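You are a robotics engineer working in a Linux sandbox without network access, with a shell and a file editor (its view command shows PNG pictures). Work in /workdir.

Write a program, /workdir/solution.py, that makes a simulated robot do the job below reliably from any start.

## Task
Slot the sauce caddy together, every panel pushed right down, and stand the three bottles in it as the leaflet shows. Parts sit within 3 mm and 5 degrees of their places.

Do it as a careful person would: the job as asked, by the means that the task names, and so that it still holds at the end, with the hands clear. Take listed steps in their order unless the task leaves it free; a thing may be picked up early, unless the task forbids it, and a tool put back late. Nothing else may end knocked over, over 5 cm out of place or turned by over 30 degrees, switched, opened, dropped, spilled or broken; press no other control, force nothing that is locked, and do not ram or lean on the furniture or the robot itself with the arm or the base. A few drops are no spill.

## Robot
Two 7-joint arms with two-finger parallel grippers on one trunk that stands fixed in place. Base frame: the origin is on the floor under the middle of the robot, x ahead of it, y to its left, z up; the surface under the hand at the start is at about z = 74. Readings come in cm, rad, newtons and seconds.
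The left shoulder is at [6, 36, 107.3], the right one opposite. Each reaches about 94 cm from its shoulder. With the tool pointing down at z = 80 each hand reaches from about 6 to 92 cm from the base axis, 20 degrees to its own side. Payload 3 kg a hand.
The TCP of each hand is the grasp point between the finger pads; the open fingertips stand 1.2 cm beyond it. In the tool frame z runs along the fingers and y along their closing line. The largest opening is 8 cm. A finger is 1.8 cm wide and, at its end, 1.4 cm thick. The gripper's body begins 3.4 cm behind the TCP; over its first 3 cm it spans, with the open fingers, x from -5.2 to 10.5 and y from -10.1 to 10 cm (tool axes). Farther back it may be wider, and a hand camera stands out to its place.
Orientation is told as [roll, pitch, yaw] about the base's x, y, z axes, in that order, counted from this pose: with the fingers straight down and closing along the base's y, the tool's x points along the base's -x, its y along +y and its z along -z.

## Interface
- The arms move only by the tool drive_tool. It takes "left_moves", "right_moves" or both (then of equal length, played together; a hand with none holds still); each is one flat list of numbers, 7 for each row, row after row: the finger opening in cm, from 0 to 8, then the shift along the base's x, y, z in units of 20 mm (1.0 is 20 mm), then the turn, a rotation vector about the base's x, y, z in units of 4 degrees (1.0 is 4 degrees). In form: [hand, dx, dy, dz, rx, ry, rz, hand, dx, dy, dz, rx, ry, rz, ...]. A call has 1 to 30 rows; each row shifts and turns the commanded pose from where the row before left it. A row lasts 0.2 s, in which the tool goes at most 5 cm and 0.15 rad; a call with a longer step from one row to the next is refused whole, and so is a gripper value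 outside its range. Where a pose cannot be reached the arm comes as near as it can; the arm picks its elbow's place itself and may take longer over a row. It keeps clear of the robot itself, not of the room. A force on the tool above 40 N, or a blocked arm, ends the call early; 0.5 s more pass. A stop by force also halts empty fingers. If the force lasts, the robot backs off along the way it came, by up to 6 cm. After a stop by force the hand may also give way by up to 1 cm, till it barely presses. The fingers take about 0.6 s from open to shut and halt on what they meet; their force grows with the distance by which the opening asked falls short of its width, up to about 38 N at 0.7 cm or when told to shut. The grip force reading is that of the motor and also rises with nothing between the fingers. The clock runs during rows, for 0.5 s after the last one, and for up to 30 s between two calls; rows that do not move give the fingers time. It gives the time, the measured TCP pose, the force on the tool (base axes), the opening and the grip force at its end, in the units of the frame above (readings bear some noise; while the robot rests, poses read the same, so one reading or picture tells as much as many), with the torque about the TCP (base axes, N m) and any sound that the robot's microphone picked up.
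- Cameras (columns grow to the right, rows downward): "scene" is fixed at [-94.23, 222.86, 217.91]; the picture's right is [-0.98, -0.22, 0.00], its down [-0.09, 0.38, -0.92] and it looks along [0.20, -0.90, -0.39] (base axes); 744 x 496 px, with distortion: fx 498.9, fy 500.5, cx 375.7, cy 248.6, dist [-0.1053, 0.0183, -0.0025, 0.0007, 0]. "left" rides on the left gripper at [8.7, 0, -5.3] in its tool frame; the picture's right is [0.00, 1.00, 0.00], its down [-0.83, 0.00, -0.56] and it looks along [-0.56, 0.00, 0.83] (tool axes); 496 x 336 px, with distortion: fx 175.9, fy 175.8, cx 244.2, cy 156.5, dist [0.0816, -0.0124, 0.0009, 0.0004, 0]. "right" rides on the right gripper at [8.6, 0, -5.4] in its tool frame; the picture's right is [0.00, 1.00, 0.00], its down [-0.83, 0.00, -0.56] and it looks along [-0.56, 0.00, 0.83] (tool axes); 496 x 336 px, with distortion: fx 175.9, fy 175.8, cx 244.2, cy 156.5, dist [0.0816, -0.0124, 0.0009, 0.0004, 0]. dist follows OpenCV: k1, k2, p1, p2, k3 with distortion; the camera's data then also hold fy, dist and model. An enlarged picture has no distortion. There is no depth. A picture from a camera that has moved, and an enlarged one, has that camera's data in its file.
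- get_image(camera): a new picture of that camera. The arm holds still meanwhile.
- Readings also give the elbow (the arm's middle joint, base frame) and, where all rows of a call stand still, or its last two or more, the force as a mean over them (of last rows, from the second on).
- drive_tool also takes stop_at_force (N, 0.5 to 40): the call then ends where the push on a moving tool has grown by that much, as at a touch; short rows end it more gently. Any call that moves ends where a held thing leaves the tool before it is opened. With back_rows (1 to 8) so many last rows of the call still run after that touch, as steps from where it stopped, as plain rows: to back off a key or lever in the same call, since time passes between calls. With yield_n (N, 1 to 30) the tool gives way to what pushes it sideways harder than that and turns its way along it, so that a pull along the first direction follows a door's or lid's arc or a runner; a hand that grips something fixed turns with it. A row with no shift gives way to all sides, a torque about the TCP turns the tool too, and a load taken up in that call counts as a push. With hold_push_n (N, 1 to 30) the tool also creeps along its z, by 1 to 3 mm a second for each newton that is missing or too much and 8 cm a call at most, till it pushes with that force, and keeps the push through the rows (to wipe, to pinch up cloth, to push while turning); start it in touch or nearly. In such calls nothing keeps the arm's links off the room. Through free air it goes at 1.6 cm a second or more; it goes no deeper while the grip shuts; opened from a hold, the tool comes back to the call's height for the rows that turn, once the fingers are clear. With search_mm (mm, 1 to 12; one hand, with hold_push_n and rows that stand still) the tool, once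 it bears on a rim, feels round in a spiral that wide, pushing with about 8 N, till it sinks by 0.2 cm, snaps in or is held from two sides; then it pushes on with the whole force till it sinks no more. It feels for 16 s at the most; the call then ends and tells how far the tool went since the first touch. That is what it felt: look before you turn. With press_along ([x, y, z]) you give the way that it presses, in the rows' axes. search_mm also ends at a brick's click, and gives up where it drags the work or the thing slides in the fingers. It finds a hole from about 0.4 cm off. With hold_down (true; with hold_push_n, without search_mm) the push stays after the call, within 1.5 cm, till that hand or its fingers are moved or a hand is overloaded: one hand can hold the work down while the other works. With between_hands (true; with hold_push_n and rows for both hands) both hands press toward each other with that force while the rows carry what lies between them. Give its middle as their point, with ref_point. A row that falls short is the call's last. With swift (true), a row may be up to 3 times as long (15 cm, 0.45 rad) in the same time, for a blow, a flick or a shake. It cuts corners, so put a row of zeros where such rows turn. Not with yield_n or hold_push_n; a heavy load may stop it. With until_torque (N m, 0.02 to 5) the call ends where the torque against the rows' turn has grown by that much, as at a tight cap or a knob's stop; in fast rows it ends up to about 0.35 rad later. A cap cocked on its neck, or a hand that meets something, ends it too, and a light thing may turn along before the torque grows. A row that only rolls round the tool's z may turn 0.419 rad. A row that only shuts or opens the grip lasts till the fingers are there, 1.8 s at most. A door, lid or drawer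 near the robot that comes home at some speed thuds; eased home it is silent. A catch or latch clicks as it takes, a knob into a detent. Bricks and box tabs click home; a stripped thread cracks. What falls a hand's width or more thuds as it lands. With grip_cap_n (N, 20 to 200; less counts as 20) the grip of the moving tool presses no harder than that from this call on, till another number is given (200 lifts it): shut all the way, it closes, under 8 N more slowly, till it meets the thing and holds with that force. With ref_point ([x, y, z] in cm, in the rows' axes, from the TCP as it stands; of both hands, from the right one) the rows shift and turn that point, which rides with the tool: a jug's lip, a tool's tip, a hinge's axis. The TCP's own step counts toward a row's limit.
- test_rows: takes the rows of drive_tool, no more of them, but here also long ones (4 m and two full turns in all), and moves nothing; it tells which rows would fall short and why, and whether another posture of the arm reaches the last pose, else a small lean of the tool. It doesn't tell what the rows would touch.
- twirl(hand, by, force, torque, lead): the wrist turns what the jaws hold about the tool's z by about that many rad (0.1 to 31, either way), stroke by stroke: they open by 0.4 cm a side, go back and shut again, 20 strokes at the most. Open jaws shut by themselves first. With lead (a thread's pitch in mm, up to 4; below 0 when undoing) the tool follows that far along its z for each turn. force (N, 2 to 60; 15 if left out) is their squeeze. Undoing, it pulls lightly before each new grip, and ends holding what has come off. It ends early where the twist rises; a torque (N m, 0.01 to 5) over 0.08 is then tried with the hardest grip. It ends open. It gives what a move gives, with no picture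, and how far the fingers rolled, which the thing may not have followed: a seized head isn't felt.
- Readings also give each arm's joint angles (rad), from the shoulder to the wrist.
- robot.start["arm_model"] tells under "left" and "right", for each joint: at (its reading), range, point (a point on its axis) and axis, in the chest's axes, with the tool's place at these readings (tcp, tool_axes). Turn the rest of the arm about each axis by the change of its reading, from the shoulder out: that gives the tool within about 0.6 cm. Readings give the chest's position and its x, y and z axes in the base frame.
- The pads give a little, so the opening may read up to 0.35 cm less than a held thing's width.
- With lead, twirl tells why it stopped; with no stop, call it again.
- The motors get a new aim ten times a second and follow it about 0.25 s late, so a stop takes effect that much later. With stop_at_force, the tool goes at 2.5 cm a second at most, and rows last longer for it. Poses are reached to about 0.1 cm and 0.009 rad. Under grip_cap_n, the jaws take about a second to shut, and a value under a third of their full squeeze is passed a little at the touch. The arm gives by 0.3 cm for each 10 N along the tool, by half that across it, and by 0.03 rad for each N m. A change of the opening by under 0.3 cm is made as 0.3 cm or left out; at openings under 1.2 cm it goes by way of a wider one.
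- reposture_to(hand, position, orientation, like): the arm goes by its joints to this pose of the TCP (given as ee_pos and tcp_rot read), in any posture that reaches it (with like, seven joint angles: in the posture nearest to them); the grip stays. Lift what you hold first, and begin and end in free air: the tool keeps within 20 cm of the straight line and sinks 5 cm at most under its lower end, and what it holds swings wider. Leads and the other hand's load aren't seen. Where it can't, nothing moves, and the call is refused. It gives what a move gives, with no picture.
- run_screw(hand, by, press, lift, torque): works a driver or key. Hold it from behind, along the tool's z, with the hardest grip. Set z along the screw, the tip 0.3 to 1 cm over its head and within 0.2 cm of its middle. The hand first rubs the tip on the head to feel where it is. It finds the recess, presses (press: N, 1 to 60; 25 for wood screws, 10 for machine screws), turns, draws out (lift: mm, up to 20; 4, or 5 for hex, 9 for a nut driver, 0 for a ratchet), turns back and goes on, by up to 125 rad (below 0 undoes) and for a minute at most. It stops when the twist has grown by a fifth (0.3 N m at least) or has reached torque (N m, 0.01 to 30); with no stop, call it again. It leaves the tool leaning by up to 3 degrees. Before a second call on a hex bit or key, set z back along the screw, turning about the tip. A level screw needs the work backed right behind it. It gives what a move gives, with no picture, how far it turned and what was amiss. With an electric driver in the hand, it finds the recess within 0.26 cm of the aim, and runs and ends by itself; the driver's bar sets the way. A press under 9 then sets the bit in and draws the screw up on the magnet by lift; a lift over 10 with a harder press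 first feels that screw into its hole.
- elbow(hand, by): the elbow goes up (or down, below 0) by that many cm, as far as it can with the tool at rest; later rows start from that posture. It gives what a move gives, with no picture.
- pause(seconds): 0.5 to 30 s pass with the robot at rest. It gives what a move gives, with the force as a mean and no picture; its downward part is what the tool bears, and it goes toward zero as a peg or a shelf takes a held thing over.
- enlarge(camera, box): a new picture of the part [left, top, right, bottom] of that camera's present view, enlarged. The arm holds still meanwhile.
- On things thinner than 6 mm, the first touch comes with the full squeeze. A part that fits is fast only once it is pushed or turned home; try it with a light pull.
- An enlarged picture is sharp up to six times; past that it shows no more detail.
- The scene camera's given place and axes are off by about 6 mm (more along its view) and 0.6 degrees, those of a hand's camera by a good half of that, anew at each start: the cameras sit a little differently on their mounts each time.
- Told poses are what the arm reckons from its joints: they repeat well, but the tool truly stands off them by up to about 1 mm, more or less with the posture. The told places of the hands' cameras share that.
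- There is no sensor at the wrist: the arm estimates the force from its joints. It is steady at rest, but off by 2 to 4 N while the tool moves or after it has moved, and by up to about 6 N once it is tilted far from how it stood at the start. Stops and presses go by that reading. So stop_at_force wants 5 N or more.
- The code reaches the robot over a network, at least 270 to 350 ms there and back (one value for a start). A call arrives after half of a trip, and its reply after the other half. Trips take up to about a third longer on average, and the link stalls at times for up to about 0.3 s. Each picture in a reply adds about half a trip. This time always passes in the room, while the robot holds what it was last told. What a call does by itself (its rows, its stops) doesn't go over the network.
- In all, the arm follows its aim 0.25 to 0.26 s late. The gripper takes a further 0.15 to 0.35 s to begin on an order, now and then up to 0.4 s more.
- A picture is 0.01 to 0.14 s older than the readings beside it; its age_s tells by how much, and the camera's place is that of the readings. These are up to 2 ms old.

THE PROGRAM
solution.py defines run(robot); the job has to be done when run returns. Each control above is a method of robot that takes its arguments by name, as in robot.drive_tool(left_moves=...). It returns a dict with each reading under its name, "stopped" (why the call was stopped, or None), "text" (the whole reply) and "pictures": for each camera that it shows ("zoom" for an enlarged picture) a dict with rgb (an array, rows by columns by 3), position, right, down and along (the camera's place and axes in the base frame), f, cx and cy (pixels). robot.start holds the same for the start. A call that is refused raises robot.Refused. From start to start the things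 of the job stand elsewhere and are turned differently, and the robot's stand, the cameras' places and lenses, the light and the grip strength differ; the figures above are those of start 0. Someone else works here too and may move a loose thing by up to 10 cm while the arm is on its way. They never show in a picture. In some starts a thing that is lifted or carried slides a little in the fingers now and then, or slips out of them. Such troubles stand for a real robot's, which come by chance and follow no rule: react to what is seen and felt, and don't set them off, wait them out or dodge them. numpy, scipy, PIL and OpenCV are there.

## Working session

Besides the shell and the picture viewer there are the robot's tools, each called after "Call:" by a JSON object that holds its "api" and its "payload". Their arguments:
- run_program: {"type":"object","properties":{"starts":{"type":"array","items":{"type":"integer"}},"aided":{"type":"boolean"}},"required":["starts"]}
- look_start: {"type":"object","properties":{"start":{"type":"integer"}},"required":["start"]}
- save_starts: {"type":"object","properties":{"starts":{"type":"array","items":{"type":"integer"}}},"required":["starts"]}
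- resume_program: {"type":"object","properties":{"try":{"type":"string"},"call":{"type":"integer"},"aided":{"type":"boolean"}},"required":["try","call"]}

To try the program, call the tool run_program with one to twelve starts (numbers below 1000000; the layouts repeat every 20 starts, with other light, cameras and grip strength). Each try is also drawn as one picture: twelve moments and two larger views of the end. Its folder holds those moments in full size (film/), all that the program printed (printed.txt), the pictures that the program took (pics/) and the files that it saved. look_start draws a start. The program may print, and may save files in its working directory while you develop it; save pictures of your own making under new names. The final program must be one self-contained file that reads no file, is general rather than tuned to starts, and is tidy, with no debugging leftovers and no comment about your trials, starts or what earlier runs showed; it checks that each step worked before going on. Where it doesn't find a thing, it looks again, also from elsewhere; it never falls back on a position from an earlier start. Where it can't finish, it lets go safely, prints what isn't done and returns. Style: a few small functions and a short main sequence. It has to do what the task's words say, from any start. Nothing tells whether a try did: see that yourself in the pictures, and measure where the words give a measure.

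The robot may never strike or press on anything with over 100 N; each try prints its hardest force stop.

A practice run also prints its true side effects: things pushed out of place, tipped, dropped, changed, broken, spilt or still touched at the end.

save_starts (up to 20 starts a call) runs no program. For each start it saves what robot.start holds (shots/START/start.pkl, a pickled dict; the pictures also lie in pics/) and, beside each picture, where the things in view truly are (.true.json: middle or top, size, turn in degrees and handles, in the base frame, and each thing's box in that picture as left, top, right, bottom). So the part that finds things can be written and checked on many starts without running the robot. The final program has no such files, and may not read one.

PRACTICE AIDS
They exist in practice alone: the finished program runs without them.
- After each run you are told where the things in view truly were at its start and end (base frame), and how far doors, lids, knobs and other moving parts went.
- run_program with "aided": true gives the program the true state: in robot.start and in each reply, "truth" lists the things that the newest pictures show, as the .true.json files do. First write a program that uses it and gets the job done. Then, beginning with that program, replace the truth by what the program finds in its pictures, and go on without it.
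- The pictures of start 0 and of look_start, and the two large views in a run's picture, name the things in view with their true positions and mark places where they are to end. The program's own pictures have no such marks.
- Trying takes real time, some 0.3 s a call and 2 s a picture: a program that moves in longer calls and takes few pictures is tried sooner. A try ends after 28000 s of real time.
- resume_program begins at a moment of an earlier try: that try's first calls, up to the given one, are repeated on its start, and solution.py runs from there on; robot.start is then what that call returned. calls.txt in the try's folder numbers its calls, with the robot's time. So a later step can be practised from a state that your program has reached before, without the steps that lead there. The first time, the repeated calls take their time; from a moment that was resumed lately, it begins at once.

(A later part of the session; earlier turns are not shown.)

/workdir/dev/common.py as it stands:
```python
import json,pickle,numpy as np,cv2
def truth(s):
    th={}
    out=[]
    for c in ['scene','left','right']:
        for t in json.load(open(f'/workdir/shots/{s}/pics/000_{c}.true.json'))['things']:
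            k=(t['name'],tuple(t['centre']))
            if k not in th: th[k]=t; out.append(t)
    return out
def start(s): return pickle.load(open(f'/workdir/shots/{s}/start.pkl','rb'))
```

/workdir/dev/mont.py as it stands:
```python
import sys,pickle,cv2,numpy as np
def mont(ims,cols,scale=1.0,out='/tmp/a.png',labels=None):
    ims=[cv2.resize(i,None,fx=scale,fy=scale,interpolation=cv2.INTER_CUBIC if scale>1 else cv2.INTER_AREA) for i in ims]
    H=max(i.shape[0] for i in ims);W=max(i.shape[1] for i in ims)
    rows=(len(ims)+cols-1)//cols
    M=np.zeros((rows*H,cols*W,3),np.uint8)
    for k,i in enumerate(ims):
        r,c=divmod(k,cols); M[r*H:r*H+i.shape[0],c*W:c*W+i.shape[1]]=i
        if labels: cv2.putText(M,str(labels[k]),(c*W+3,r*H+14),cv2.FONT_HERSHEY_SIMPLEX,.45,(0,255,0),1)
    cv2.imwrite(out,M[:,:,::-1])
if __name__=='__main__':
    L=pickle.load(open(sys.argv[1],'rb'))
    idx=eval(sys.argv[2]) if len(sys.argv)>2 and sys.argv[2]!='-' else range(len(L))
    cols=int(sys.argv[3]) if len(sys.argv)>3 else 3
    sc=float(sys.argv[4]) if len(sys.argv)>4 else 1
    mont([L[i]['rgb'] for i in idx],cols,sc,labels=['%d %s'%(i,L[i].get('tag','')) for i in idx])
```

```bash
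cd /workdir; d=$(ls -d runs/* | tail -1); cat $d/log.txt
```

```text
big        [ 0.   -0.05 -0.03] [ 0.11 -0.11  0.  ] [1.1, 0.2, 0.2] 2.0 
wait       [ 0.03  0.   -0.02] [ 0.   -0.11  0.  ] [1.2, 0.1, 0.0] 3.1 
big        [-0.02 -0.08 -0.01] [0. 0. 0.] [0.6, 0.3, -0.1] 4.8 
wait       [-0.03 -0.05  0.  ] [ 0.   -0.11  0.  ] [0.7, 0.3, -0.2] 6.3 
down       [ 0.01 -0.05 -0.02] [ 0.   -0.11  0.  ] [1.0, -0.1, -0.5] 8.0 
wig        [ 0.01 -0.05 -0.02] [ 0.   -0.11  0.  ] [0.7, -0.8, -0.1] 9.5 
wig+       [-0.04 -0.07  0.  ] [ 0.   -0.11 -0.04] [0.7, -0.3, 0.3] 11.0 
fine+down  [-0.01  0.02  0.03] [ 0.   -0.11 -0.19] [0.3, 0.3, 0.9] 12.5 
guard      [ 0.03  0.01 -0.03] [ 0.   -0.11 -0.19] [0.6, 0.6, -1.0] 13.9 
big        [-0.08 -0.05 -0.09] [-0.11 -0.23 -0.19] [0.3, 0.1, -0.5] 15.6 
wait       [-0.07 -0.07 -0.07] [ 0.   -0.11 -0.19] [0.2, 0.1, 0.1] 17.1 
down       [-0.04 -0.06 -0.05] [ 0.   -0.11 -0.19] [0.7, -0.2, 0.4] 18.7 
wig        [-0.05 -0.05 -0.03] [ 0.   -0.11 -0.01] [-0.1, 0.1, -0.1] 20.2 
wig+       [ 0.   -0.06 -0.06] [ 0.   -0.11 -0.05] [-0.2, 0.0, 0.5] 21.6 
fine+down  [-0.04  0.02 -0.03] [ 0.   -0.11 -0.2 ] [-0.3, 0.8, 0.7] 23.1 
guard      [-0.02  0.01  0.03] [ 0.   -0.23 -0.2 ] [0.2, 0.8, 0.9] 24.6 
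big        [-0.04 -0.   -0.01] [ 0.06 -0.11 -0.2 ] [0.5, -1.0, -0.3] 26.3 
wait       [-0.03 -0.   -0.04] [ 0.   -0.11 -0.2 ] [0.6, -0.9, -0.5] 27.8 
down       [-0.02 -0.03 -0.07] [ 0.   -0.11 -0.2 ] [0.4, 0.3, -0.3] 29.4 
wig        [-0.04 -0.03 -0.05] [ 0.   -0.11  0.2 ] [0.7, 0.2, -1.1] 30.9 
wig+       [-0.07 -0.06 -0.03] [ 0.   -0.17 -0.06] [0.2, 0.2, -1.4] 32.3 
fine+down  [-0.02  0.02 -0.08] [ 0.   -0.11 -0.21] [-0.2, -0.3, -0.5] 33.8 
guard      [-0.03 -0.01 -0.06] [ 0.   -0.11 -0.21] [0.3, 0.7, -0.2] 35.3 
big        [-0.03  0.03 -0.07] [ 0.   -0.11 -0.33] [-0.4, -0.5, -0.3] 37.1 
wait       [-0.05  0.02 -0.07] [ 0.   -0.17 -0.21] [-0.4, -0.4, -0.5] 38.6 
down       [-0.04  0.   -0.07] [ 0.   -0.17 -0.21] [-0.1, -0.3, 0.6] 40.3 
wig        [-0.03  0.   -0.02] [ 0.   -0.11  0.02] [0.5, -0.5, -0.7] 41.7 
wig+       [-0.07 -0.04 -0.09] [ 0.   -0.11 -0.13] [0.8, -0.2, -0.4] 43.2 
fine+down  [-0.    0.02 -0.09] [ 0.   -0.11 -0.28] [0.8, -0.3, -0.1] 44.7 
guard      [ 0.02 -0.01 -0.01] [ 0.   -0.11 -0.28] [0.2, 0.3, 0.2] 46.2 
up         [ 0.01  0.   -0.09] [ 0.   -0.11 -0.28] [0.4, -0.1, -0.4] 47.8 
wait       [-0.01  0.01 -0.08] [ 0.   -0.11 -0.28] [0.5, -0.3, 0.0] 48.9 
fastdown   [-0.03 -0.06 -0.09] [ 0.   -0.11 -0.4 ] [0.8, 0.3, -0.2] 50.4 
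wait       [-0.04 -0.04 -0.06] [ 0.   -0.11 -0.28] [0.7, 0.2, -0.1] 51.6 
turn       [-0.02 -0.04 -0.04] [ 0.05 -0.1  -0.23] [0.4, -0.1, 0.4] 54.1 
wait       [-0.03 -0.05 -0.03] [-0.05 -0.15  0.  ] [0.4, 0.1, 0.5] 55.2 
wait       [-0.03 -0.05 -0.03] [-0.05 -0.15  0.  ] [0.4, 0.0, 0.5] 56.3 
tilt       [-0.04 -0.05 -0.03] [-0.07  0.15 -0.04] [-0.6, 0.2, 0.0] 58.0 
wait       [-0.03 -0.05 -0.05] [-0.02  0.05 -0.06] [-0.3, 0.0, -0.2] 59.1 
wait       [-0.03 -0.05 -0.06] [-0.02  0.05 -0.06] [-0.4, 0.0, -0.2] 60.2 
```

```bash
cd /workdir; cat > dev/xlib.py <<'E'
import numpy as np, pickle
from scipy.spatial.transform import Rotation as Rot
R0=np.diag([-1.,1,-1])
def E(r): return r if isinstance(r,Rot) else Rot.from_euler('xyz',np.radians(r))
class X:
    def __init__(s,robot):
        s.r=robot; s.st=dict(robot.start); s.log=[]; s.g={h:robot.start[h+'_grip_width'] if robot.start[h+'_gripper_force']<5 else 0. for h in('left','right')}
        s.g={h:min(8.,v) for h,v in s.g.items()}
        s.f=open("log.txt","w"); s.cmd={h:s.pose(h) for h in s.g}; s.watch=None; s.quiet=False
    def p(s,*a): print(*a,file=s.f,flush=True)
    def note(s,r): s.st.update({k:v for k,v in r.items() if k!='pictures'})
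    def pose(s,h): return np.array(s.st[h+'_ee_pos']), Rot.from_euler('xyz',s.st[h+'_tcp_rot'])
    def things(s,name): 
        t=s.st.get('truth'); t=t['things'] if isinstance(t,dict) else t
        return [a for a in t if a['name'].startswith(name)]
    def show(s,h,tag=''):
        if s.quiet: return
        st=s.st; w=''
        if s.watch: w=' '.join('%s y%s t%s'%(a['centre'],a['yaw'],a['tilt']) for n in s.watch for a in s.things(n) if np.linalg.norm(np.array(a['centre'])-st[h+'_ee_pos'])<16)
        s.p(tag,h[0],st['clock'],st[h+'_ee_pos'],np.round(np.degrees(st[h+'_tcp_rot']),2),'F',st[h+'_wrist_force'],'w',st[h+'_grip_width'],st[h+'_gripper_force'],'STOP' if st["stopped"] else '',w)
    def go(s,h,p,r=None,g=None,step=3,extra=0,tag='go',**kw):
        if g is not None: s.g[h]=g
        p0,r0=s.cmd[h]; d=np.array(p)-p0
        r=r0 if r is None else E(r)
        rv=(r*r0.inv()).as_rotvec()
        n=int(max(1,np.ceil(np.linalg.norm(d)/step),np.ceil(np.linalg.norm(rv)/.13)))
        rows=[float(x) for x in ([s.g[h]]+list(d/2/n)+list(np.degrees(rv)/4/n))]*n+[s.g[h],0,0,0,0,0,0]*extra
        res=s.r.drive_tool(**{h+'_moves':rows},**kw)
        s.note(res); s.cmd[h]=(np.array(p,float),r)
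        if res['stopped'] or 'hold_push_n' in kw: s.cmd[h]=s.pose(h)
        s.show(h,tag); return res
    def grip(s,h,g,n=4,**kw):
        s.g[h]=g
        res=s.r.drive_tool(**{h+'_moves':[g,0,0,0,0,0,0]*n},**kw); s.note(res); s.show(h,'grip'); return res
    def pic(s,h,box=None,tag=''):
        r=s.r.get_image(camera=h) if box is None else s.r.enlarge(camera=h,box=[int(b) for b in box])
        s.note(r)
        p=dict(list(r['pictures'].values())[0]); p['tag']=tag; p['hand']=h; p['st']={k:v for k,v in s.st.items() if k not in('text','arm_model')}; p['truth']=r.get('truth')
        s.log.append(p); return p
    def save(s,name='log.pkl'): pickle.dump(s.log,open(name,'wb'))
E
cat > solution.py <<'E'
import sys,os; sys.path.insert(0,'/workdir/dev')
from xlib import *
def run(robot):
    x=X(robot); x.watch=['div','caddy floor']; h='left'; x.quiet=True
    x.go('left',[51.25,19.9,90],[0,0,0],g=3)
    x.go('left',[51.25,19.9,80.0],[0,0,0],step=1.5)
    x.grip('left',0)
    x.go('left',[51.25,19.9,95],[0,0,0],step=2)
    x.go('right',[50,-30,102],[0,0,0])
    x.go('left',[55,1.5,95],[0,0,0])
    x.go('left',[65.6,1.5,83],[0,0,0]); x.pic('left')
    x.quiet=False
    # rim at TCP z=80.5
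    for sg in (1,-1):
      for off in (.3,.22,.16,.12,.08,.04):
        x.quiet=True
        x.go(h,[65.6,1.5+sg*off,81.0]); x.quiet=False
        x.go(h,[65.6,1.5+sg*off,80.2],step=.2,extra=1,tag='%+.2f'%(sg*off))
        f=x.st['left_wrist_force'][2]
        x.quiet=True; x.go(h,[65.6,1.5+sg*off,81.0]); x.quiet=False
        if f<3: break
    x.go(h,[65.6,3,81.0])
    for z in (80.4,80.2,80.0,79.8,79.6,79.4,79.0):
        x.go(h,[65.6,3,z],step=.2,extra=2,tag='push %.1f'%z)
    x.go(h,[65.6,3,82]); x.pic('left'); x.show(h)
    r=robot.test_rows(left_moves=[0,0,0,5,0,0,0, 0,0,0,0,0,0,30, 0,0,0,0,0,0,-30,0,30,0,0,0,0,0]); x.p({k:v for k,v in r.items() if k!='truth'})
    r=robot.test_rows(left_moves=[0,0,0,5,0,0,0]); x.p({k:v for k,v in r.items() if k!='truth'})
    x.save()
E
```

```text
(no output)
```

Call:
{"api": "run_program", "payload": {"starts": [3], "aided": true}}

```text
start 3: the program ran to its end; ended at 69 s after 47 calls; force stops 0; side effects: sc divider1 is still touched; picture: runs/008_start3/film.png
truly, at the start (base frame, cm): caddy floor middle [65.6, -1.9, 74.7], turned -90.0 degrees; end panel middle [51.3, 33.7, 78.2], turned -90.0 degrees; divider panel middle [51.3, 24.5, 78.2], turned -90.0 degrees; divider panel middle [51.2, 19.9, 78.2], turned -90.0 degrees; end panel middle [51.3, 29.1, 78.2], turned -90.0 degrees; side rail middle [51.6, -31.2, 77.7], turned -90.0 degrees; side rail middle [57.6, -31.2, 77.7], turned -90.0 degrees; handle panel middle [65.6, -31.1, 81.5], turned -90.0 degrees; ketchup bottle middle [68.7, 19.2, 82.1], turned -90.0 degrees; mustard bottle middle [65.2, 48.4, 76.4], turned 2.0 degrees; mayonnaise bottle middle [68.8, 26.7, 82.1], turned -90.0 degrees; caddy rail board middle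 [61.6, -31.2, 75.2], turned -90.0 degrees; caddy divider board middle [57.8, 26.8, 75.4], turned -90.0 degrees; sauce caddy leaflet middle [90.0, -7.1, 87.3], turned -87.0 degrees
truly, at the end (base frame, cm): caddy floor middle [65.6, -1.9, 74.7], turned -90.0 degrees; end panel middle [51.3, 33.7, 78.2], turned -90.0 degrees; divider panel middle [51.3, 24.5, 78.2], turned -90.0 degrees; divider panel middle [65.6, 3.0, 80.8], turned -90.0 degrees; end panel middle [51.3, 29.1, 78.2], turned -90.0 degrees; side rail middle [51.6, -31.2, 77.7], turned -90.0 degrees; side rail middle [57.6, -31.2, 77.7], turned -90.0 degrees; handle panel middle [65.6, -31.1, 81.5], turned -90.0 degrees; ketchup bottle middle [68.7, 19.2, 82.1], turned -90.0 degrees; mustard bottle middle [65.2, 48.4, 76.4], turned 2.0 degrees; mayonnaise bottle middle [68.8, 26.7, 82.1], turned -90.0 degrees; sauce caddy leaflet middle [90.0, -7.1, 87.3], turned -87.0 degrees; caddy divider board middle [57.8, 26.8, 75.4], turned -90.0 degrees; caddy rail board middle [61.6, -31.2, 75.2], turned -90.0 degrees
```

```bash
cd /workdir; d=$(ls -d runs/* | tail -1); cat $d/log.txt
```

```text
+0.30 l 19.4 [65.72, 1.77, 80.52] [ 0.   -0.11  0.  ] F [-1.6, 1.3, 7.6] w 0.59 20.5  [65.7, 1.8, 78.7] y-90.0 t0 [65.6, -1.9, 74.7] y-90.0 t0
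+0.22 l 23.5 [65.69, 1.7, 80.51] [ 0.   -0.17  0.  ] F [-1.6, 1.7, 8.0] w 0.59 20.9  [65.7, 1.7, 78.7] y-90.0 t0 [65.6, -1.9, 74.7] y-90.0 t0
+0.16 l 27.6 [65.72, 1.65, 80.54] [ 0.   -0.17  0.  ] F [-2.0, 1.3, 6.6] w 0.59 21.2  [65.7, 1.7, 78.8] y-90.0 t0 [65.6, -1.9, 74.7] y-90.0 t0
+0.12 l 31.6 [65.69, 1.62, 80.5] [ 0.11 -0.06  0.  ] F [-0.6, 0.5, 5.4] w 0.59 20.8  [65.7, 1.6, 78.7] y-90.0 t0 [65.6, -1.9, 74.7] y-90.0 t0
+0.08 l 35.7 [65.65, 1.54, 80.29] [-0.11 -0.06 -0.17] F [0.5, -1.1, 0.8] w 0.59 21.5  [65.7, 1.5, 78.5] y-90.0 t0 [65.6, -1.9, 74.7] y-90.0 t0
-0.30 l 39.9 [65.7, 1.16, 80.5] [ 0.   -0.06  0.  ] F [0.2, 0.3, 4.6] w 0.59 21.1  [65.7, 1.2, 78.8] y-90.0 t0 [65.6, -1.9, 74.7] y-90.0 t0
-0.22 l 44.2 [65.75, 1.24, 80.51] [ 0.   -0.06  0.  ] F [0.7, 0.6, 5.3] w 0.59 20.8  [65.7, 1.3, 78.7] y-90.0 t0 [65.6, -1.9, 74.7] y-90.0 t0
-0.16 l 48.3 [65.69, 1.35, 80.5] [ 0.   -0.23  0.  ] F [-1.6, 1.0, 6.3] w 0.59 21.2  [65.7, 1.4, 78.7] y-90.0 t0 [65.6, -1.9, 74.7] y-90.0 t0
-0.12 l 52.4 [65.73, 1.34, 80.49] [ 0.   -0.29  0.  ] F [0.8, -0.3, 2.7] w 0.59 20.8  [65.7, 1.3, 78.8] y-90.0 t0 [65.6, -1.9, 74.7] y-90.0 t0
go l 54.5 [65.61, 2.97, 81.03] [ 0.    0.   -0.11] F [-1.4, 0.2, 0.0] w 0.59 21.1  [65.6, 3.0, 79.3] y-90.0 t0 [65.6, -1.9, 74.7] y-90.0 t0
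push 80.4 l 56.3 [65.66, 3.01, 80.5] [ 0.   -0.17 -0.11] F [-1.0, 0.6, 2.4] w 0.59 21.0  [65.7, 3.0, 78.8] y-90.0 t0 [65.6, -1.9, 74.7] y-90.0 t0
push 80.2 l 58.1 [65.67, 2.99, 80.5] [ 0.   -0.29  0.  ] F [-3.6, 1.9, 8.0] w 0.59 21.0  [65.7, 3.0, 78.8] y-90.0 t0 [65.6, -1.9, 74.7] y-90.0 t0
push 80.0 l 59.8 [65.72, 2.97, 80.5] [ 0.   -0.29  0.  ] F [-3.9, 2.2, 9.8] w 0.59 21.0  [65.7, 3.0, 78.7] y-90.0 t0 [65.6, -1.9, 74.7] y-90.0 t0
push 79.8 l 61.4 [65.73, 2.95, 80.49] [ 0.   -0.29  0.  ] F [-1.7, 1.8, 10.6] w 0.59 21.3  [65.7, 3.0, 78.8] y-90.0 t0 [65.6, -1.9, 74.7] y-90.0 t0
push 79.6 l 63.1 [65.74, 2.96, 80.49] [-0.11 -0.4  -0.11] F [-3.8, 1.6, 14.8] w 0.59 20.9  [65.7, 3.0, 78.7] y-90.0 t0 [65.6, -1.9, 74.7] y-90.0 t0
push 79.4 l 64.6 [65.75, 2.95, 80.48] [-0.11 -0.52 -0.11] F [-5.0, 2.2, 18.0] w 0.59 21.0  [65.8, 3.0, 78.7] y-90.0 t0 [65.6, -1.9, 74.7] y-90.0 t0
push 79.0 l 66.5 [65.84, 2.9, 79.91] [-0.11 -0.52 -0.11] F [-1.5, 1.0, 16.8] w 0.59 21.0  [65.8, 2.9, 78.7] y-90.0 t0 [65.6, -1.9, 74.7] y-90.0 t0
go l 67.7 [65.6, 3.03, 82.01] [0. 0. 0.] F [0.1, -0.3, -0.9] w 0.59 21.2  [65.6, 3.0, 80.8] y-90.0 t0 [65.6, -1.9, 74.7] y-90.0 t0
 l 67.7 [65.6, 3.03, 82.01] [0. 0. 0.] F [0.1, -0.3, -0.9] w 0.59 21.2  [65.6, 3.0, 80.8] y-90.0 t0 [65.6, -1.9, 74.7] y-90.0 t0
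{'stopped': None, 'text': 'left hand would fall short: row 4 (row 4: the arm is stretched; short by 46.3 cm and 0.0 rad; no clear posture reaches the last pose from here)', 'left hand would fall short': 'row 4 (row 4: the arm is stretched; short by 46.3 cm and 0.0 rad; no clear posture reaches the last pose from here)', 'pictures': {}}
{'stopped': None, 'text': 'every row is in reach', 'every row is in reach': '', 'pictures': {}}
```

```bash
cd /workdir; cat > solution.py <<'E'
import sys,os; sys.path.insert(0,'/workdir/dev')
from xlib import *
def run(robot):
    x=X(robot); x.watch=['div','caddy floor']; h='left'; x.quiet=True
    x.go('left',[51.25,19.9,90],[0,0,0],g=3)
    x.go('left',[51.25,19.9,80.0],[0,0,0],step=1.5)
    x.grip('left',0)
    x.go('left',[51.25,19.9,95],[0,0,0],step=2)
    x.go('right',[50,-30,102],[0,0,0])
    x.go('left',[55,1.5,95],[0,0,0])
    x.go('left',[65.6,1.5,83],[0,0,0]); x.pic('left')
    for (dx,dy,dw) in ((0,.15,0),(0,-.15,0),(.15,.15,0),(0,.15,.6),(0,-.15,1.2),(-.2,.25,-.6),(0,.1,2)):
        f=x.things('caddy floor')[0]; a=np.radians(f['yaw']+90)
        c=np.array(f['centre'][:2])+3.4*np.array([-np.sin(a),np.cos(a)])+[dx,dy]; w=f['yaw']+90+dw
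        x.p('==',dx,dy,dw)
        x.quiet=True; x.go(h,[*c,81.0],[0,0,w]); x.quiet=False
        x.go(h,[*c,80.15],step=.2,extra=1,tag='down')
        for off in (.25,-.25,.45,-.45):
            if x.st['left_ee_pos'][2]<80.36: break
            x.go(h,[c[0],c[1]+off,80.15],step=.07,extra=1,tag='%+.2f'%off)
        if x.st['left_ee_pos'][2]<80.36:
            x.go(h,[*x.cmd[h][0][:2],79.15],step=.2,extra=1,tag='home')
        x.quiet=True; x.go(h,[*x.cmd[h][0][:2],81.0],step=.5); x.quiet=False
    x.save()
E
```

```text
(no output)
```

Call:
{"api": "run_program", "payload": {"starts": [3], "aided": true}}

```text
start 3: the program ran to its end; ended at 82 s after 43 calls; force stops 0; side effects: sc divider1 is still touched; picture: runs/009_start3/film.png
truly, at the start (base frame, cm): caddy floor middle [65.6, -1.9, 74.7], turned -90.0 degrees; end panel middle [51.3, 33.7, 78.2], turned -90.0 degrees; divider panel middle [51.3, 24.5, 78.2], turned -90.0 degrees; divider panel middle [51.2, 19.9, 78.2], turned -90.0 degrees; end panel middle [51.3, 29.1, 78.2], turned -90.0 degrees; side rail middle [51.6, -31.2, 77.7], turned -90.0 degrees; side rail middle [57.6, -31.2, 77.7], turned -90.0 degrees; handle panel middle [65.6, -31.1, 81.5], turned -90.0 degrees; ketchup bottle middle [68.7, 19.2, 82.1], turned -90.0 degrees; mustard bottle middle [65.2, 48.4, 76.4], turned 2.0 degrees; mayonnaise bottle middle [68.8, 26.7, 82.1], turned -90.0 degrees; caddy rail board middle [61.6, -31.2, 75.2], turned -90.0 degrees; caddy divider board middle [57.8, 26.8, 75.4], turned -90.0 degrees; sauce caddy leaflet middle [90.0, -7.1, 87.3], turned -87.0 degrees
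truly, at the end (base frame, cm): caddy floor middle [65.7, -1.4, 74.7], turned -89.0 degrees; end panel middle [51.3, 33.7, 78.2], turned -90.0 degrees; divider panel middle [51.3, 24.5, 78.2], turned -90.0 degrees; divider panel middle [65.6, 2.1, 79.5], turned -87.0 degrees; end panel middle [51.3, 29.1, 78.2], turned -90.0 degrees; side rail middle [51.6, -31.2, 77.7], turned -90.0 degrees; side rail middle [57.6, -31.2, 77.7], turned -90.0 degrees; handle panel middle [65.6, -31.1, 81.5], turned -90.0 degrees; ketchup bottle middle [68.7, 19.2, 82.1], turned -90.0 degrees; mustard bottle middle [65.2, 48.4, 76.4], turned 2.0 degrees; mayonnaise bottle middle [68.8, 26.7, 82.1], turned -90.0 degrees; sauce caddy leaflet middle [90.0, -7.1, 87.3], turned -87.0 degrees; caddy divider board middle [57.8, 26.8, 75.4], turned -90.0 degrees; caddy rail board middle [61.6, -31.2, 75.2], turned -90.0 degrees
```

```bash
cd /workdir; d=$(ls -d runs/* | tail -1); cat $d/log.txt | sed 's/w 0.59 2....//'
```

```text
== 0 0.15 0
down l 19.6 [65.75, 1.61, 80.52] [ 0.   -0.17  0.  ] F [-0.7, 1.1, 5.5]  [65.7, 1.6, 78.8] y-90.0 t0 [65.6, -1.9, 74.7] y-90.0 t0
+0.25 l 21.5 [65.67, 1.78, 80.53] [-0.17 -0.23 -0.17] F [-0.5, -1.1, 4.3]  [65.7, 1.8, 78.8] y-90.0 t0 [65.6, -1.9, 74.7] y-90.0 t0
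-0.25 l 24.2 [65.68, 1.46, 80.21] [ 0.    0.   -0.11] F [0.6, 0.8, -0.1]  [65.7, 1.5, 78.4] y-90.0 t0 [65.6, -1.9, 74.7] y-90.0 t0
home l 26.3 [65.69, 1.45, 79.44] [ 0.   -0.23 -0.11] F [-2.8, 1.6, 5.5]  [65.7, 1.5, 77.7] y-90.0 t0 [65.6, -1.9, 74.7] y-90.0 t0
== 0 -0.15 0
down l 31.1 [65.62, 1.46, 80.17] [ 0.11 -0.11 -0.11] F [0.7, 1.5, -1.6]  [65.6, 1.4, 78.4] y-90.0 t0 [65.6, -1.9, 74.7] y-90.0 t0
home l 33.2 [65.64, 1.38, 79.44] [ 0.   -0.11 -0.11] F [-0.7, 1.9, 2.8]  [65.6, 1.4, 77.7] y-90.0 t0 [65.6, -2.0, 74.7] y-90.0 t0
== 0.15 0.15 0
down l 38.0 [65.89, 1.51, 80.5] [ 0.   -0.17  0.  ] F [-0.2, 1.2, 4.4]  [65.9, 1.5, 78.8] y-90.0 t0 [65.6, -2.0, 74.7] y-90.0 t0
+0.25 l 39.9 [65.85, 1.69, 80.53] [-0.11 -0.17 -0.11] F [-0.8, 0.2, 5.5]  [65.8, 1.7, 78.8] y-90.0 t0 [65.6, -2.0, 74.7] y-90.0 t0
-0.25 l 42.7 [65.91, 1.41, 80.52] [ 0.11 -0.29  0.11] F [0.2, 2.6, 6.3]  [65.9, 1.4, 78.8] y-90.0 t0 [65.6, -2.0, 74.7] y-90.0 t0
+0.45 l 45.8 [65.72, 1.77, 80.32] [-0.29 -0.11 -0.17] F [0.3, -3.6, 2.8]  [65.7, 1.8, 78.6] y-90.0 t1 [65.6, -1.7, 74.7] y-90.0 t0
home l 47.9 [65.78, 1.99, 79.26] [-0.11  0.   -0.23] F [-2.1, -1.0, 2.6]  [65.7, 2.0, 77.7] y-90.0 t0 [65.7, -1.4, 74.7] y-90.0 t0
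== 0 0.15 0.6
down l 52.9 [65.77, 2.27, 80.36] [ 0.   -0.06  0.46] F [-0.8, -0.4, 3.8]  [65.7, 2.3, 78.7] y-89.0 t0 [65.7, -1.3, 74.7] y-90.0 t0
+0.25 l 54.7 [65.79, 2.4, 80.36] [-0.11 -0.17  0.4 ] F [-1.8, -0.8, 3.9]  [65.7, 2.4, 78.8] y-90.0 t0 [65.7, -1.3, 74.7] y-90.0 t0
-0.25 l 57.4 [65.83, 2.13, 80.35] [ 0.17 -0.29  0.57] F [0.6, 1.0, 4.5]  [65.8, 2.2, 78.7] y-89.0 t0 [65.7, -1.3, 74.7] y-90.0 t0
home l 59.4 [65.74, 2.08, 79.16] [0.  0.  0.4] F [-0.7, 0.2, 2.3]  [65.7, 2.1, 77.7] y-90.0 t0 [65.7, -1.3, 74.7] y-90.0 t0
== 0 -0.15 1.2
down l 64.3 [65.74, 1.98, 80.24] [0.   0.   0.92] F [0.9, 0.5, 2.8]  [65.7, 2.0, 78.7] y-89.0 t0 [65.7, -1.3, 74.7] y-90.0 t0
home l 66.3 [66.04, 2.0, 80.06] [-0.11 -0.4   1.26] F [-0.1, 2.8, 16.6]  [65.9, 2.0, 78.6] y-89.0 t3 [65.7, -1.3, 74.7] y-90.0 t0
== -0.2 0.25 -0.6
down l 71.3 [65.49, 2.29, 80.24] [ 0.   -0.29  0.29] F [0.4, 0.1, 3.3]  [65.4, 2.3, 78.8] y-90.0 t1 [65.7, -1.4, 74.7] y-89.0 t0
home l 73.3 [65.55, 2.21, 80.19] [-0.11 -0.69  0.4 ] F [-3.7, 1.4, 19.3]  [65.5, 2.2, 78.7] y-89.0 t0 [65.7, -1.4, 74.7] y-89.0 t0
== 0 0.1 2
down l 78.2 [65.67, 2.14, 80.21] [ 0.   -0.17  2.92] F [-0.3, -0.3, 2.4]  [65.6, 2.1, 78.8] y-87.0 t0 [65.7, -1.4, 74.7] y-89.0 t0
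home l 80.3 [65.72, 2.0, 80.17] [ 0.11 -0.52  2.92] F [-6.2, 1.9, 19.2]  [65.7, 2.0, 78.7] y-87.0 t1 [65.7, -1.4, 74.7] y-89.0 t0
```

```bash
cd /workdir; cat > solution.py <<'E'
import sys,os; sys.path.insert(0,'/workdir/dev')
from xlib import *
def run(robot):
    x=X(robot); x.watch=['must']; h='left'
    d=np.array([np.cos(np.radians(92)),np.sin(np.radians(92)),0]); c=np.array([65.2,48.4,76.4])+d*4.4
    x.go(h,c+[0,0,22],[0,0,92],g=7)
    x.go(h,c+[0,0,12],[0,45,92]); x.pic(h,tag='pre')
    x.go(h,c,step=1.5,stop_at_force=8); x.grip(h,0); x.pic(h,tag='grip')
    x.go(h,c+[0,0,3],step=1); x.go(h,c+[0,0,10],step=1.5); x.pic(h,tag='lift'); x.go(h,c+[0,0,18],step=1.5)
    x.grip(h,0,10)
    x.go(h,[60,48,95],[0,0,92]); x.go(h,[60,48,95],[0,-45,0]); x.pic(h,tag='up')
    x.go(h,[60,48,87]);x.go(h,[60,48,85.3],step=.3,stop_at_force=6); x.grip(h,7); x.go(h,[54,48,92]); x.pic(h,tag='up'); x.show(h)
    x.p(x.st['left_joint angles'])
    x.save()
E
cd dev; python3 -c "
import pickle,numpy as np
from scipy.spatial.transform import Rotation as Rot
from common import *
def mount(p,st,h):
    R=Rot.from_euler('xyz',st[h+'_tcp_rot']).as_matrix()
    C=np.stack([p['right'],p['down'],p['along']],1)
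    return np.round(R.T@(p['position']-st[h+'_ee_pos']),2), np.round(Rot.from_matrix(R.T@C).as_euler('xyz',degrees=True),2)
for p in pickle.load(open('../runs/005_start3/log.pkl','rb'))[::2]: print(p['hand'],*mount(p,p['st'],p['hand']))
for s in (0,1,2,3,4,5):
    st=start(s); print(s,*mount(st['pictures']['left'],st,'left'),*mount(st['pictures']['right'],st,'right'),st['pictures']['left']['f'],st['pictures']['left']['cx'],st['pictures']['left']['cy'])
"
```

```text
right [-8.66  0.03  5.36] [1.458e+02 9.000e-02 8.980e+01]
right [-8.6  -0.    5.33] [1.4581e+02 5.0000e-02 9.0000e+01]
left [-8.68  0.03  5.31] [1.4583e+02 1.0000e-02 9.0080e+01]
left [-8.67  0.03  5.31] [1.4583e+02 1.0000e-02 9.0070e+01]
right [-8.6  -0.01  5.33] [1.458e+02 2.000e-02 9.000e+01]
left [-8.63  0.03  5.32] [ 1.4583e+02 -1.0000e-02  9.0050e+01]
left [-8.63  0.03  5.32] [ 1.4583e+02 -1.0000e-02  9.0050e+01]
left [-8.6   0.02  5.29] [145.83   0.    90.04]
left [-8.57 -0.11  5.38] [1.4602e+02 8.0000e-02 9.0020e+01]
left [-8.63 -0.1   5.34] [145.65  -0.    89.97]
0 [-8.57  0.09  5.33] [1.4574e+02 2.0000e-02 8.9990e+01] [-8.72  0.02  5.34] [ 1.4581e+02 -1.0000e-02  8.9970e+01] 175.9 244.2 156.5
1 [-8.69  0.07  5.34] [1.4579e+02 6.0000e-02 8.9970e+01] [-8.66 -0.03  5.39] [1.4579e+02 6.0000e-02 9.0010e+01] 175.9 244.2 156.5
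2 [-8.73  0.04  5.36] [ 1.4569e+02 -3.0000e-02  8.9980e+01] [-8.65 -0.03  5.36] [ 1.4573e+02 -8.0000e-02  9.0000e+01] 175.9 244.2 156.5
3 [-8.62 -0.08  5.33] [145.8   -0.    89.94] [-8.65  0.04  5.38] [1.4578e+02 2.0000e-02 8.9990e+01] 175.9 244.2 156.5
4 [-8.76 -0.07  5.37] [1.458e+02 6.000e-02 9.006e+01] [-8.66 -0.    5.36] [1.458e+02 5.000e-02 8.998e+01] 175.9 244.2 156.5
5 [-8.57  0.08  5.35] [145.74   0.    89.97] [-8.74  0.06  5.36] [1.4578e+02 2.0000e-02 8.9970e+01] 175.9 244.2 156.5
```

Call:
{"api": "run_program", "payload": {"starts": [3], "aided": true}}

```text
start 3: the program ran to its end; ended at 39 s after 19 calls; force stops 0; side effects: none; picture: runs/010_start3/film.png
truly, at the start (base frame, cm): caddy floor middle [65.6, -1.9, 74.7], turned -90.0 degrees; end panel middle [51.3, 33.7, 78.2], turned -90.0 degrees; divider panel middle [51.3, 24.5, 78.2], turned -90.0 degrees; divider panel middle [51.2, 19.9, 78.2], turned -90.0 degrees; end panel middle [51.3, 29.1, 78.2], turned -90.0 degrees; side rail middle [51.6, -31.2, 77.7], turned -90.0 degrees; side rail middle [57.6, -31.2, 77.7], turned -90.0 degrees; handle panel middle [65.6, -31.1, 81.5], turned -90.0 degrees; ketchup bottle middle [68.7, 19.2, 82.1], turned -90.0 degrees; mustard bottle middle [65.2, 48.4, 76.4], turned 2.0 degrees; mayonnaise bottle middle [68.8, 26.7, 82.1], turned -90.0 degrees; caddy rail board middle [61.6, -31.2, 75.2], turned -90.0 degrees; caddy divider board middle [57.8, 26.8, 75.4], turned -90.0 degrees; sauce caddy leaflet middle [90.0, -7.1, 87.3], turned -87.0 degrees
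truly, at the end (base frame, cm): caddy floor middle [65.6, -1.9, 74.7], turned -90.0 degrees; end panel middle [51.3, 33.7, 78.2], turned -90.0 degrees; divider panel middle [51.3, 24.5, 78.2], turned -90.0 degrees; divider panel middle [51.2, 19.9, 78.2], turned -90.0 degrees; end panel middle [51.3, 29.1, 78.2], turned -90.0 degrees; side rail middle [51.6, -31.2, 77.7], turned -90.0 degrees; side rail middle [57.6, -31.2, 77.7], turned -90.0 degrees; handle panel middle [65.6, -31.1, 81.5], turned -90.0 degrees; ketchup bottle middle [68.7, 19.2, 82.1], turned -90.0 degrees; mustard bottle middle [61.2, 47.9, 81.2], turned -28.0 degrees; mayonnaise bottle middle [68.8, 26.7, 82.1], turned -90.0 degrees; caddy rail board middle [61.6, -31.2, 75.2], turned -90.0 degrees; caddy divider board middle [57.8, 26.8, 75.4], turned -90.0 degrees; sauce caddy leaflet middle [90.0, -7.1, 87.3], turned -87.0 degrees
```

```bash
cd /workdir; d=$(ls -d runs/* | tail -1); cat $d/log.txt;  python3 dev/mont.py $d/log.pkl - 3 0.8
```

```text
go l 3.6 [65.11, 52.79, 98.41] [ 0.17 -0.11 91.96] F [1.4, -0.3, -0.2] w 7.0 0.1  
go l 6.0 [65.16, 52.69, 88.52] [-0.29 44.98 91.85] F [0.1, -0.3, 0.5] w 7.0 0.1  [65.2, 48.4, 76.4] y2.0 t90
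go l 12.2 [65.13, 52.81, 76.45] [-0.17 44.92 92.02] F [-0.8, 0.0, 0.4] w 7.0 0.1  [65.2, 48.4, 76.4] y2.0 t90
grip l 14.2 [65.12, 52.82, 76.46] [-0.17 44.92 92.02] F [-0.6, 0.3, 0.2] w 3.85 20.5  [65.3, 48.1, 76.4] y2.0 t90
go l 16.3 [65.05, 52.79, 79.4] [-0.17 44.69 92.02] F [-0.1, 0.2, -2.0] w 3.85 21.3  [65.2, 48.0, 79.0] y11.0 t85
go l 18.2 [65.11, 52.76, 86.39] [ 0.   44.98 92.13] F [0.4, 0.2, -2.0] w 3.85 20.9  [65.3, 48.0, 86.0] y12.0 t85
go l 20.9 [65.09, 52.78, 94.41] [ 0.   44.98 92.13] F [1.6, 0.4, -2.4] w 3.85 20.8  [65.3, 48.0, 94.0] y12.0 t85
grip l 23.7 [65.1, 52.76, 94.42] [-0.11 44.98 92.13] F [1.6, 0.4, -2.2] w 3.85 20.8  [65.3, 48.0, 94.0] y12.0 t85
go l 26.0 [60.07, 47.91, 95.02] [-0.11 -0.11 92.02] F [0.2, -1.7, -2.1] w 3.85 20.7  [60.2, 44.9, 91.3] y57.0 t40
go l 29.8 [60.02, 47.94, 95.01] [ -0.11 -44.92   0.17] F [2.3, 0.2, 0.2] w 3.85 20.3  [60.5, 47.9, 90.3] y-28.0 t5
go l 32.0 [60.08, 47.97, 87.51] [  0.11 -44.86  -0.11] F [1.4, -0.2, -1.5] w 3.85 21.2  [60.5, 48.0, 82.8] y-28.0 t5
go l 34.1 [60.18, 48.08, 86.4] [ -0.57 -44.29   0.4 ] F [1.4, -0.5, -1.0] w 3.85 21.1  [60.6, 48.0, 81.7] y-28.0 t5
grip l 36.2 [60.18, 48.07, 86.4] [ -0.57 -44.29   0.4 ] F [1.2, -0.2, 1.1] w 6.95 0.0  [61.2, 47.9, 81.2] y-28.0 t0
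go l 37.9 [54.17, 48.06, 93.06] [ -0.46 -44.18  -0.11] F [1.4, 0.1, 0.1] w 6.95 0.1  [61.2, 47.9, 81.2] y-28.0 t0
 l 37.9 [54.17, 48.06, 93.06] [ -0.46 -44.18  -0.11] F [1.4, 0.1, 0.1] w 6.95 0.1  [61.2, 47.9, 81.2] y-28.0 t0
[-1.316, 0.244, 0.916, 2.765, -0.314, -0.49, -0.157]
```

View /tmp/a.png

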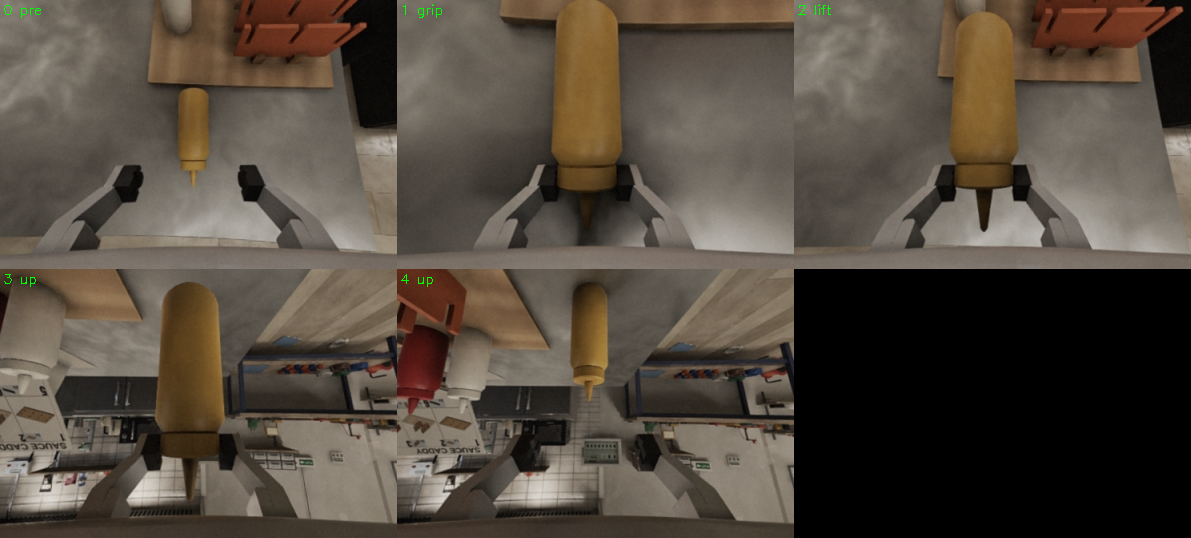

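```bash
cd /workdir; cat > solution.py <<'E'
import sys,os; sys.path.insert(0,'/workdir/dev')
from xlib import *
def run(robot):
    x=X(robot)
    c=np.array(x.things('caddy floor')[0]['centre'])+[0,0,.7]
    x.go('left',[45,42,105],[0,0,0],g=8); x.go('right',[45,-42,105],[0,0,0],g=8)
    for h,sg in(('left',-1),('right',1)):
        for yaw,pitch,roll,d in((0,0,0,32),(0,30,0,28),(0,15,20,30),(45,10,0,30),(90,0,0,32),(90,30,0,28),(135,20,0,30),(170,30,0,28),(90,15,-20,30),(0,0,0,32),(-40,20,0,30)):
            R=E([roll*sg,pitch,yaw*sg]); al=R.apply([np.sin(np.radians(29)),0,-np.cos(np.radians(29))])
            p=c-al*d-R.apply([-8.65,0,5.35])
            x.go(h,p,R,extra=2)
            x.pic(h,[124,60,372,226],'%s %d %d'%(h,yaw,pitch))
            if yaw==0 and roll==0: x.pic(h,tag='plain')
        x.go(h,[45,-42*sg,105],[0,0,0])
    x.save()
E
```

```text
(no output)
```

Call:
{"api": "run_program", "payload": {"starts": [5,8], "aided": true}}

```text
start 5: the program ran to its end; ended at 90 s after 54 calls; force stops 0; side effects: none; picture: runs/011_start5/film.png
truly, at the start (base frame, cm): caddy floor middle [58.5, -1.3, 74.7], turned -177.0 degrees; end panel middle [52.2, 43.2, 78.2], turned -92.0 degrees; divider panel middle [51.9, 34.0, 78.2], turned -92.0 degrees; divider panel middle [51.8, 29.4, 78.2], turned -92.0 degrees; end panel middle [52.1, 38.6, 78.2], turned -92.0 degrees; side rail middle [56.7, -29.8, 77.7], turned -89.0 degrees; side rail middle [62.7, -29.7, 77.7], turned -89.0 degrees; handle panel middle [70.7, -29.6, 81.5], turned -89.0 degrees; ketchup bottle middle [72.6, 26.7, 82.1], turned -56.0 degrees; mustard bottle middle [64.7, 43.1, 82.1], turned -159.0 degrees; mayonnaise bottle middle [69.5, 35.8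, 82.1], turned -92.0 degrees; caddy divider board middle [58.5, 36.1, 75.4], turned -92.0 degrees; caddy rail board middle [66.7, -29.7, 75.2], turned -89.0 degrees
truly, at the end (base frame, cm): caddy floor middle [58.5, -1.3, 74.7], turned -177.0 degrees; end panel middle [52.2, 43.2, 78.2], turned -92.0 degrees; divider panel middle [51.9, 34.0, 78.2], turned -92.0 degrees; divider panel middle [51.8, 29.4, 78.2], turned -92.0 degrees; end panel middle [52.1, 38.6, 78.2], turned -92.0 degrees; side rail middle [56.7, -29.8, 77.7], turned -89.0 degrees; side rail middle [62.7, -29.7, 77.7], turned -89.0 degrees; handle panel middle [70.7, -29.6, 81.5], turned -89.0 degrees; ketchup bottle middle [72.6, 26.7, 82.1], turned -56.0 degrees; mustard bottle middle [64.7, 43.1, 82.1], turned -159.0 degrees; mayonnaise bottle middle [69.5, 35.8, 82.1], turned -92.0 degrees; caddy divider board middle [58.5, 36.1, 75.4], turned -92.0 degrees; caddy rail board middle [66.7, -29.7, 75.2], turned -89.0 degrees; dehumidifier fan middle [73.0, -74.0, 91.0], turned to -0.0 degrees (shut 0.0, open 360.0)
truly, parts that move: dehumidifier fan turns from 0 (shut) to 360 (open) degrees: -0 at the start, -0 to -0 on the way, -0 at the end

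start 8: the program ran to its end; ended at 84 s after 54 calls; force stops 0; side effects: none; picture: runs/011_start8/film.png
truly, at the start (base frame, cm): caddy floor middle [57.8, 2.8, 74.7], turned -82.0 degrees; end panel middle [47.8, 41.0, 78.2], turned -88.0 degrees; divider panel middle [48.0, 31.8, 78.2], turned -88.0 degrees; divider panel middle [48.1, 27.2, 78.2], turned -88.0 degrees; end panel middle [47.9, 36.4, 78.2], turned -88.0 degrees; side rail middle [49.1, -26.0, 77.7], turned -93.0 degrees; side rail middle [55.1, -26.3, 77.7], turned -93.0 degrees; handle panel middle [63.1, -26.7, 81.5], turned -93.0 degrees; ketchup bottle middle [65.6, 27.1, 82.1], turned -88.0 degrees; mustard bottle middle [68.0, 45.3, 82.1], turned -93.0 degrees; mayonnaise bottle middle [65.4, 34.6, 82.1], turned -88.0 degrees; caddy divider board middle [54.4, 34.3, 75.4], turned -88.0 degrees; caddy rail board middle [59.1, -26.5, 75.2], turned -93.0 degrees; sauce caddy leaflet middle [88.1, 3.1, 87.3], turned -101.0 degrees
truly, at the end (base frame, cm): caddy floor middle [57.8, 2.8, 74.7], turned -82.0 degrees; end panel middle [47.8, 41.0, 78.2], turned -88.0 degrees; divider panel middle [48.0, 31.8, 78.2], turned -88.0 degrees; divider panel middle [48.1, 27.2, 78.2], turned -88.0 degrees; end panel middle [47.9, 36.4, 78.2], turned -88.0 degrees; side rail middle [49.1, -26.0, 77.7], turned -93.0 degrees; side rail middle [55.1, -26.3, 77.7], turned -93.0 degrees; handle panel middle [63.1, -26.7, 81.5], turned -93.0 degrees; ketchup bottle middle [65.6, 27.1, 82.1], turned -88.0 degrees; mustard bottle middle [68.0, 45.3, 82.1], turned -93.0 degrees; mayonnaise bottle middle [65.4, 34.6, 82.1], turned -88.0 degrees; caddy divider board middle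 [54.4, 34.3, 75.4], turned -88.0 degrees; caddy rail board middle [59.1, -26.5, 75.2], turned -93.0 degrees; dehumidifier fan middle [68.0, -74.0, 91.0], turned to -0.0 degrees (shut 0.0, open 360.0)
truly, parts that move: dehumidifier fan turns from 0 (shut) to 360 (open) degrees: -0 at the start, -0 to -0 on the way, -0 at the end
```

```bash
cd /workdir; python3 - <<'E'
import sys; sys.path.insert(0,'dev')
import pickle
from mont import mont
A=pickle.load(open('runs/011_start5/log.pkl','rb'));B=pickle.load(open('runs/011_start8/log.pkl','rb'))
L=[A[i] for i in (0,1,2,5,6,8,19,21)]+[B[i] for i in (0,1,2,5,6,8,15,20)]
mont([p['rgb'] for p in L],4,.75,labels=[p['tag'] for p in L])
print([t for t in A[-1]['st']['truth']] if 0 else '')
for p in A+B:
    t=p['truth']; t=t['things'] if isinstance(t,dict) else t
    o=[a for a in t if not any(k in a['name'] for k in('caddy','panel','rail','bottle'))]
    if o: print(o); break
E
```

```text
[{'name': 'dehumidifier fan', 'centre': [73.0, -74.0, 91.0], 'moves': 'turns', 'axis': [0.0, 0.0, 1.0], 'pivot': [73.0, -74.0, 91.0], 'now': -0.0, 'shut_open': [0.0, 360.0]}]
```

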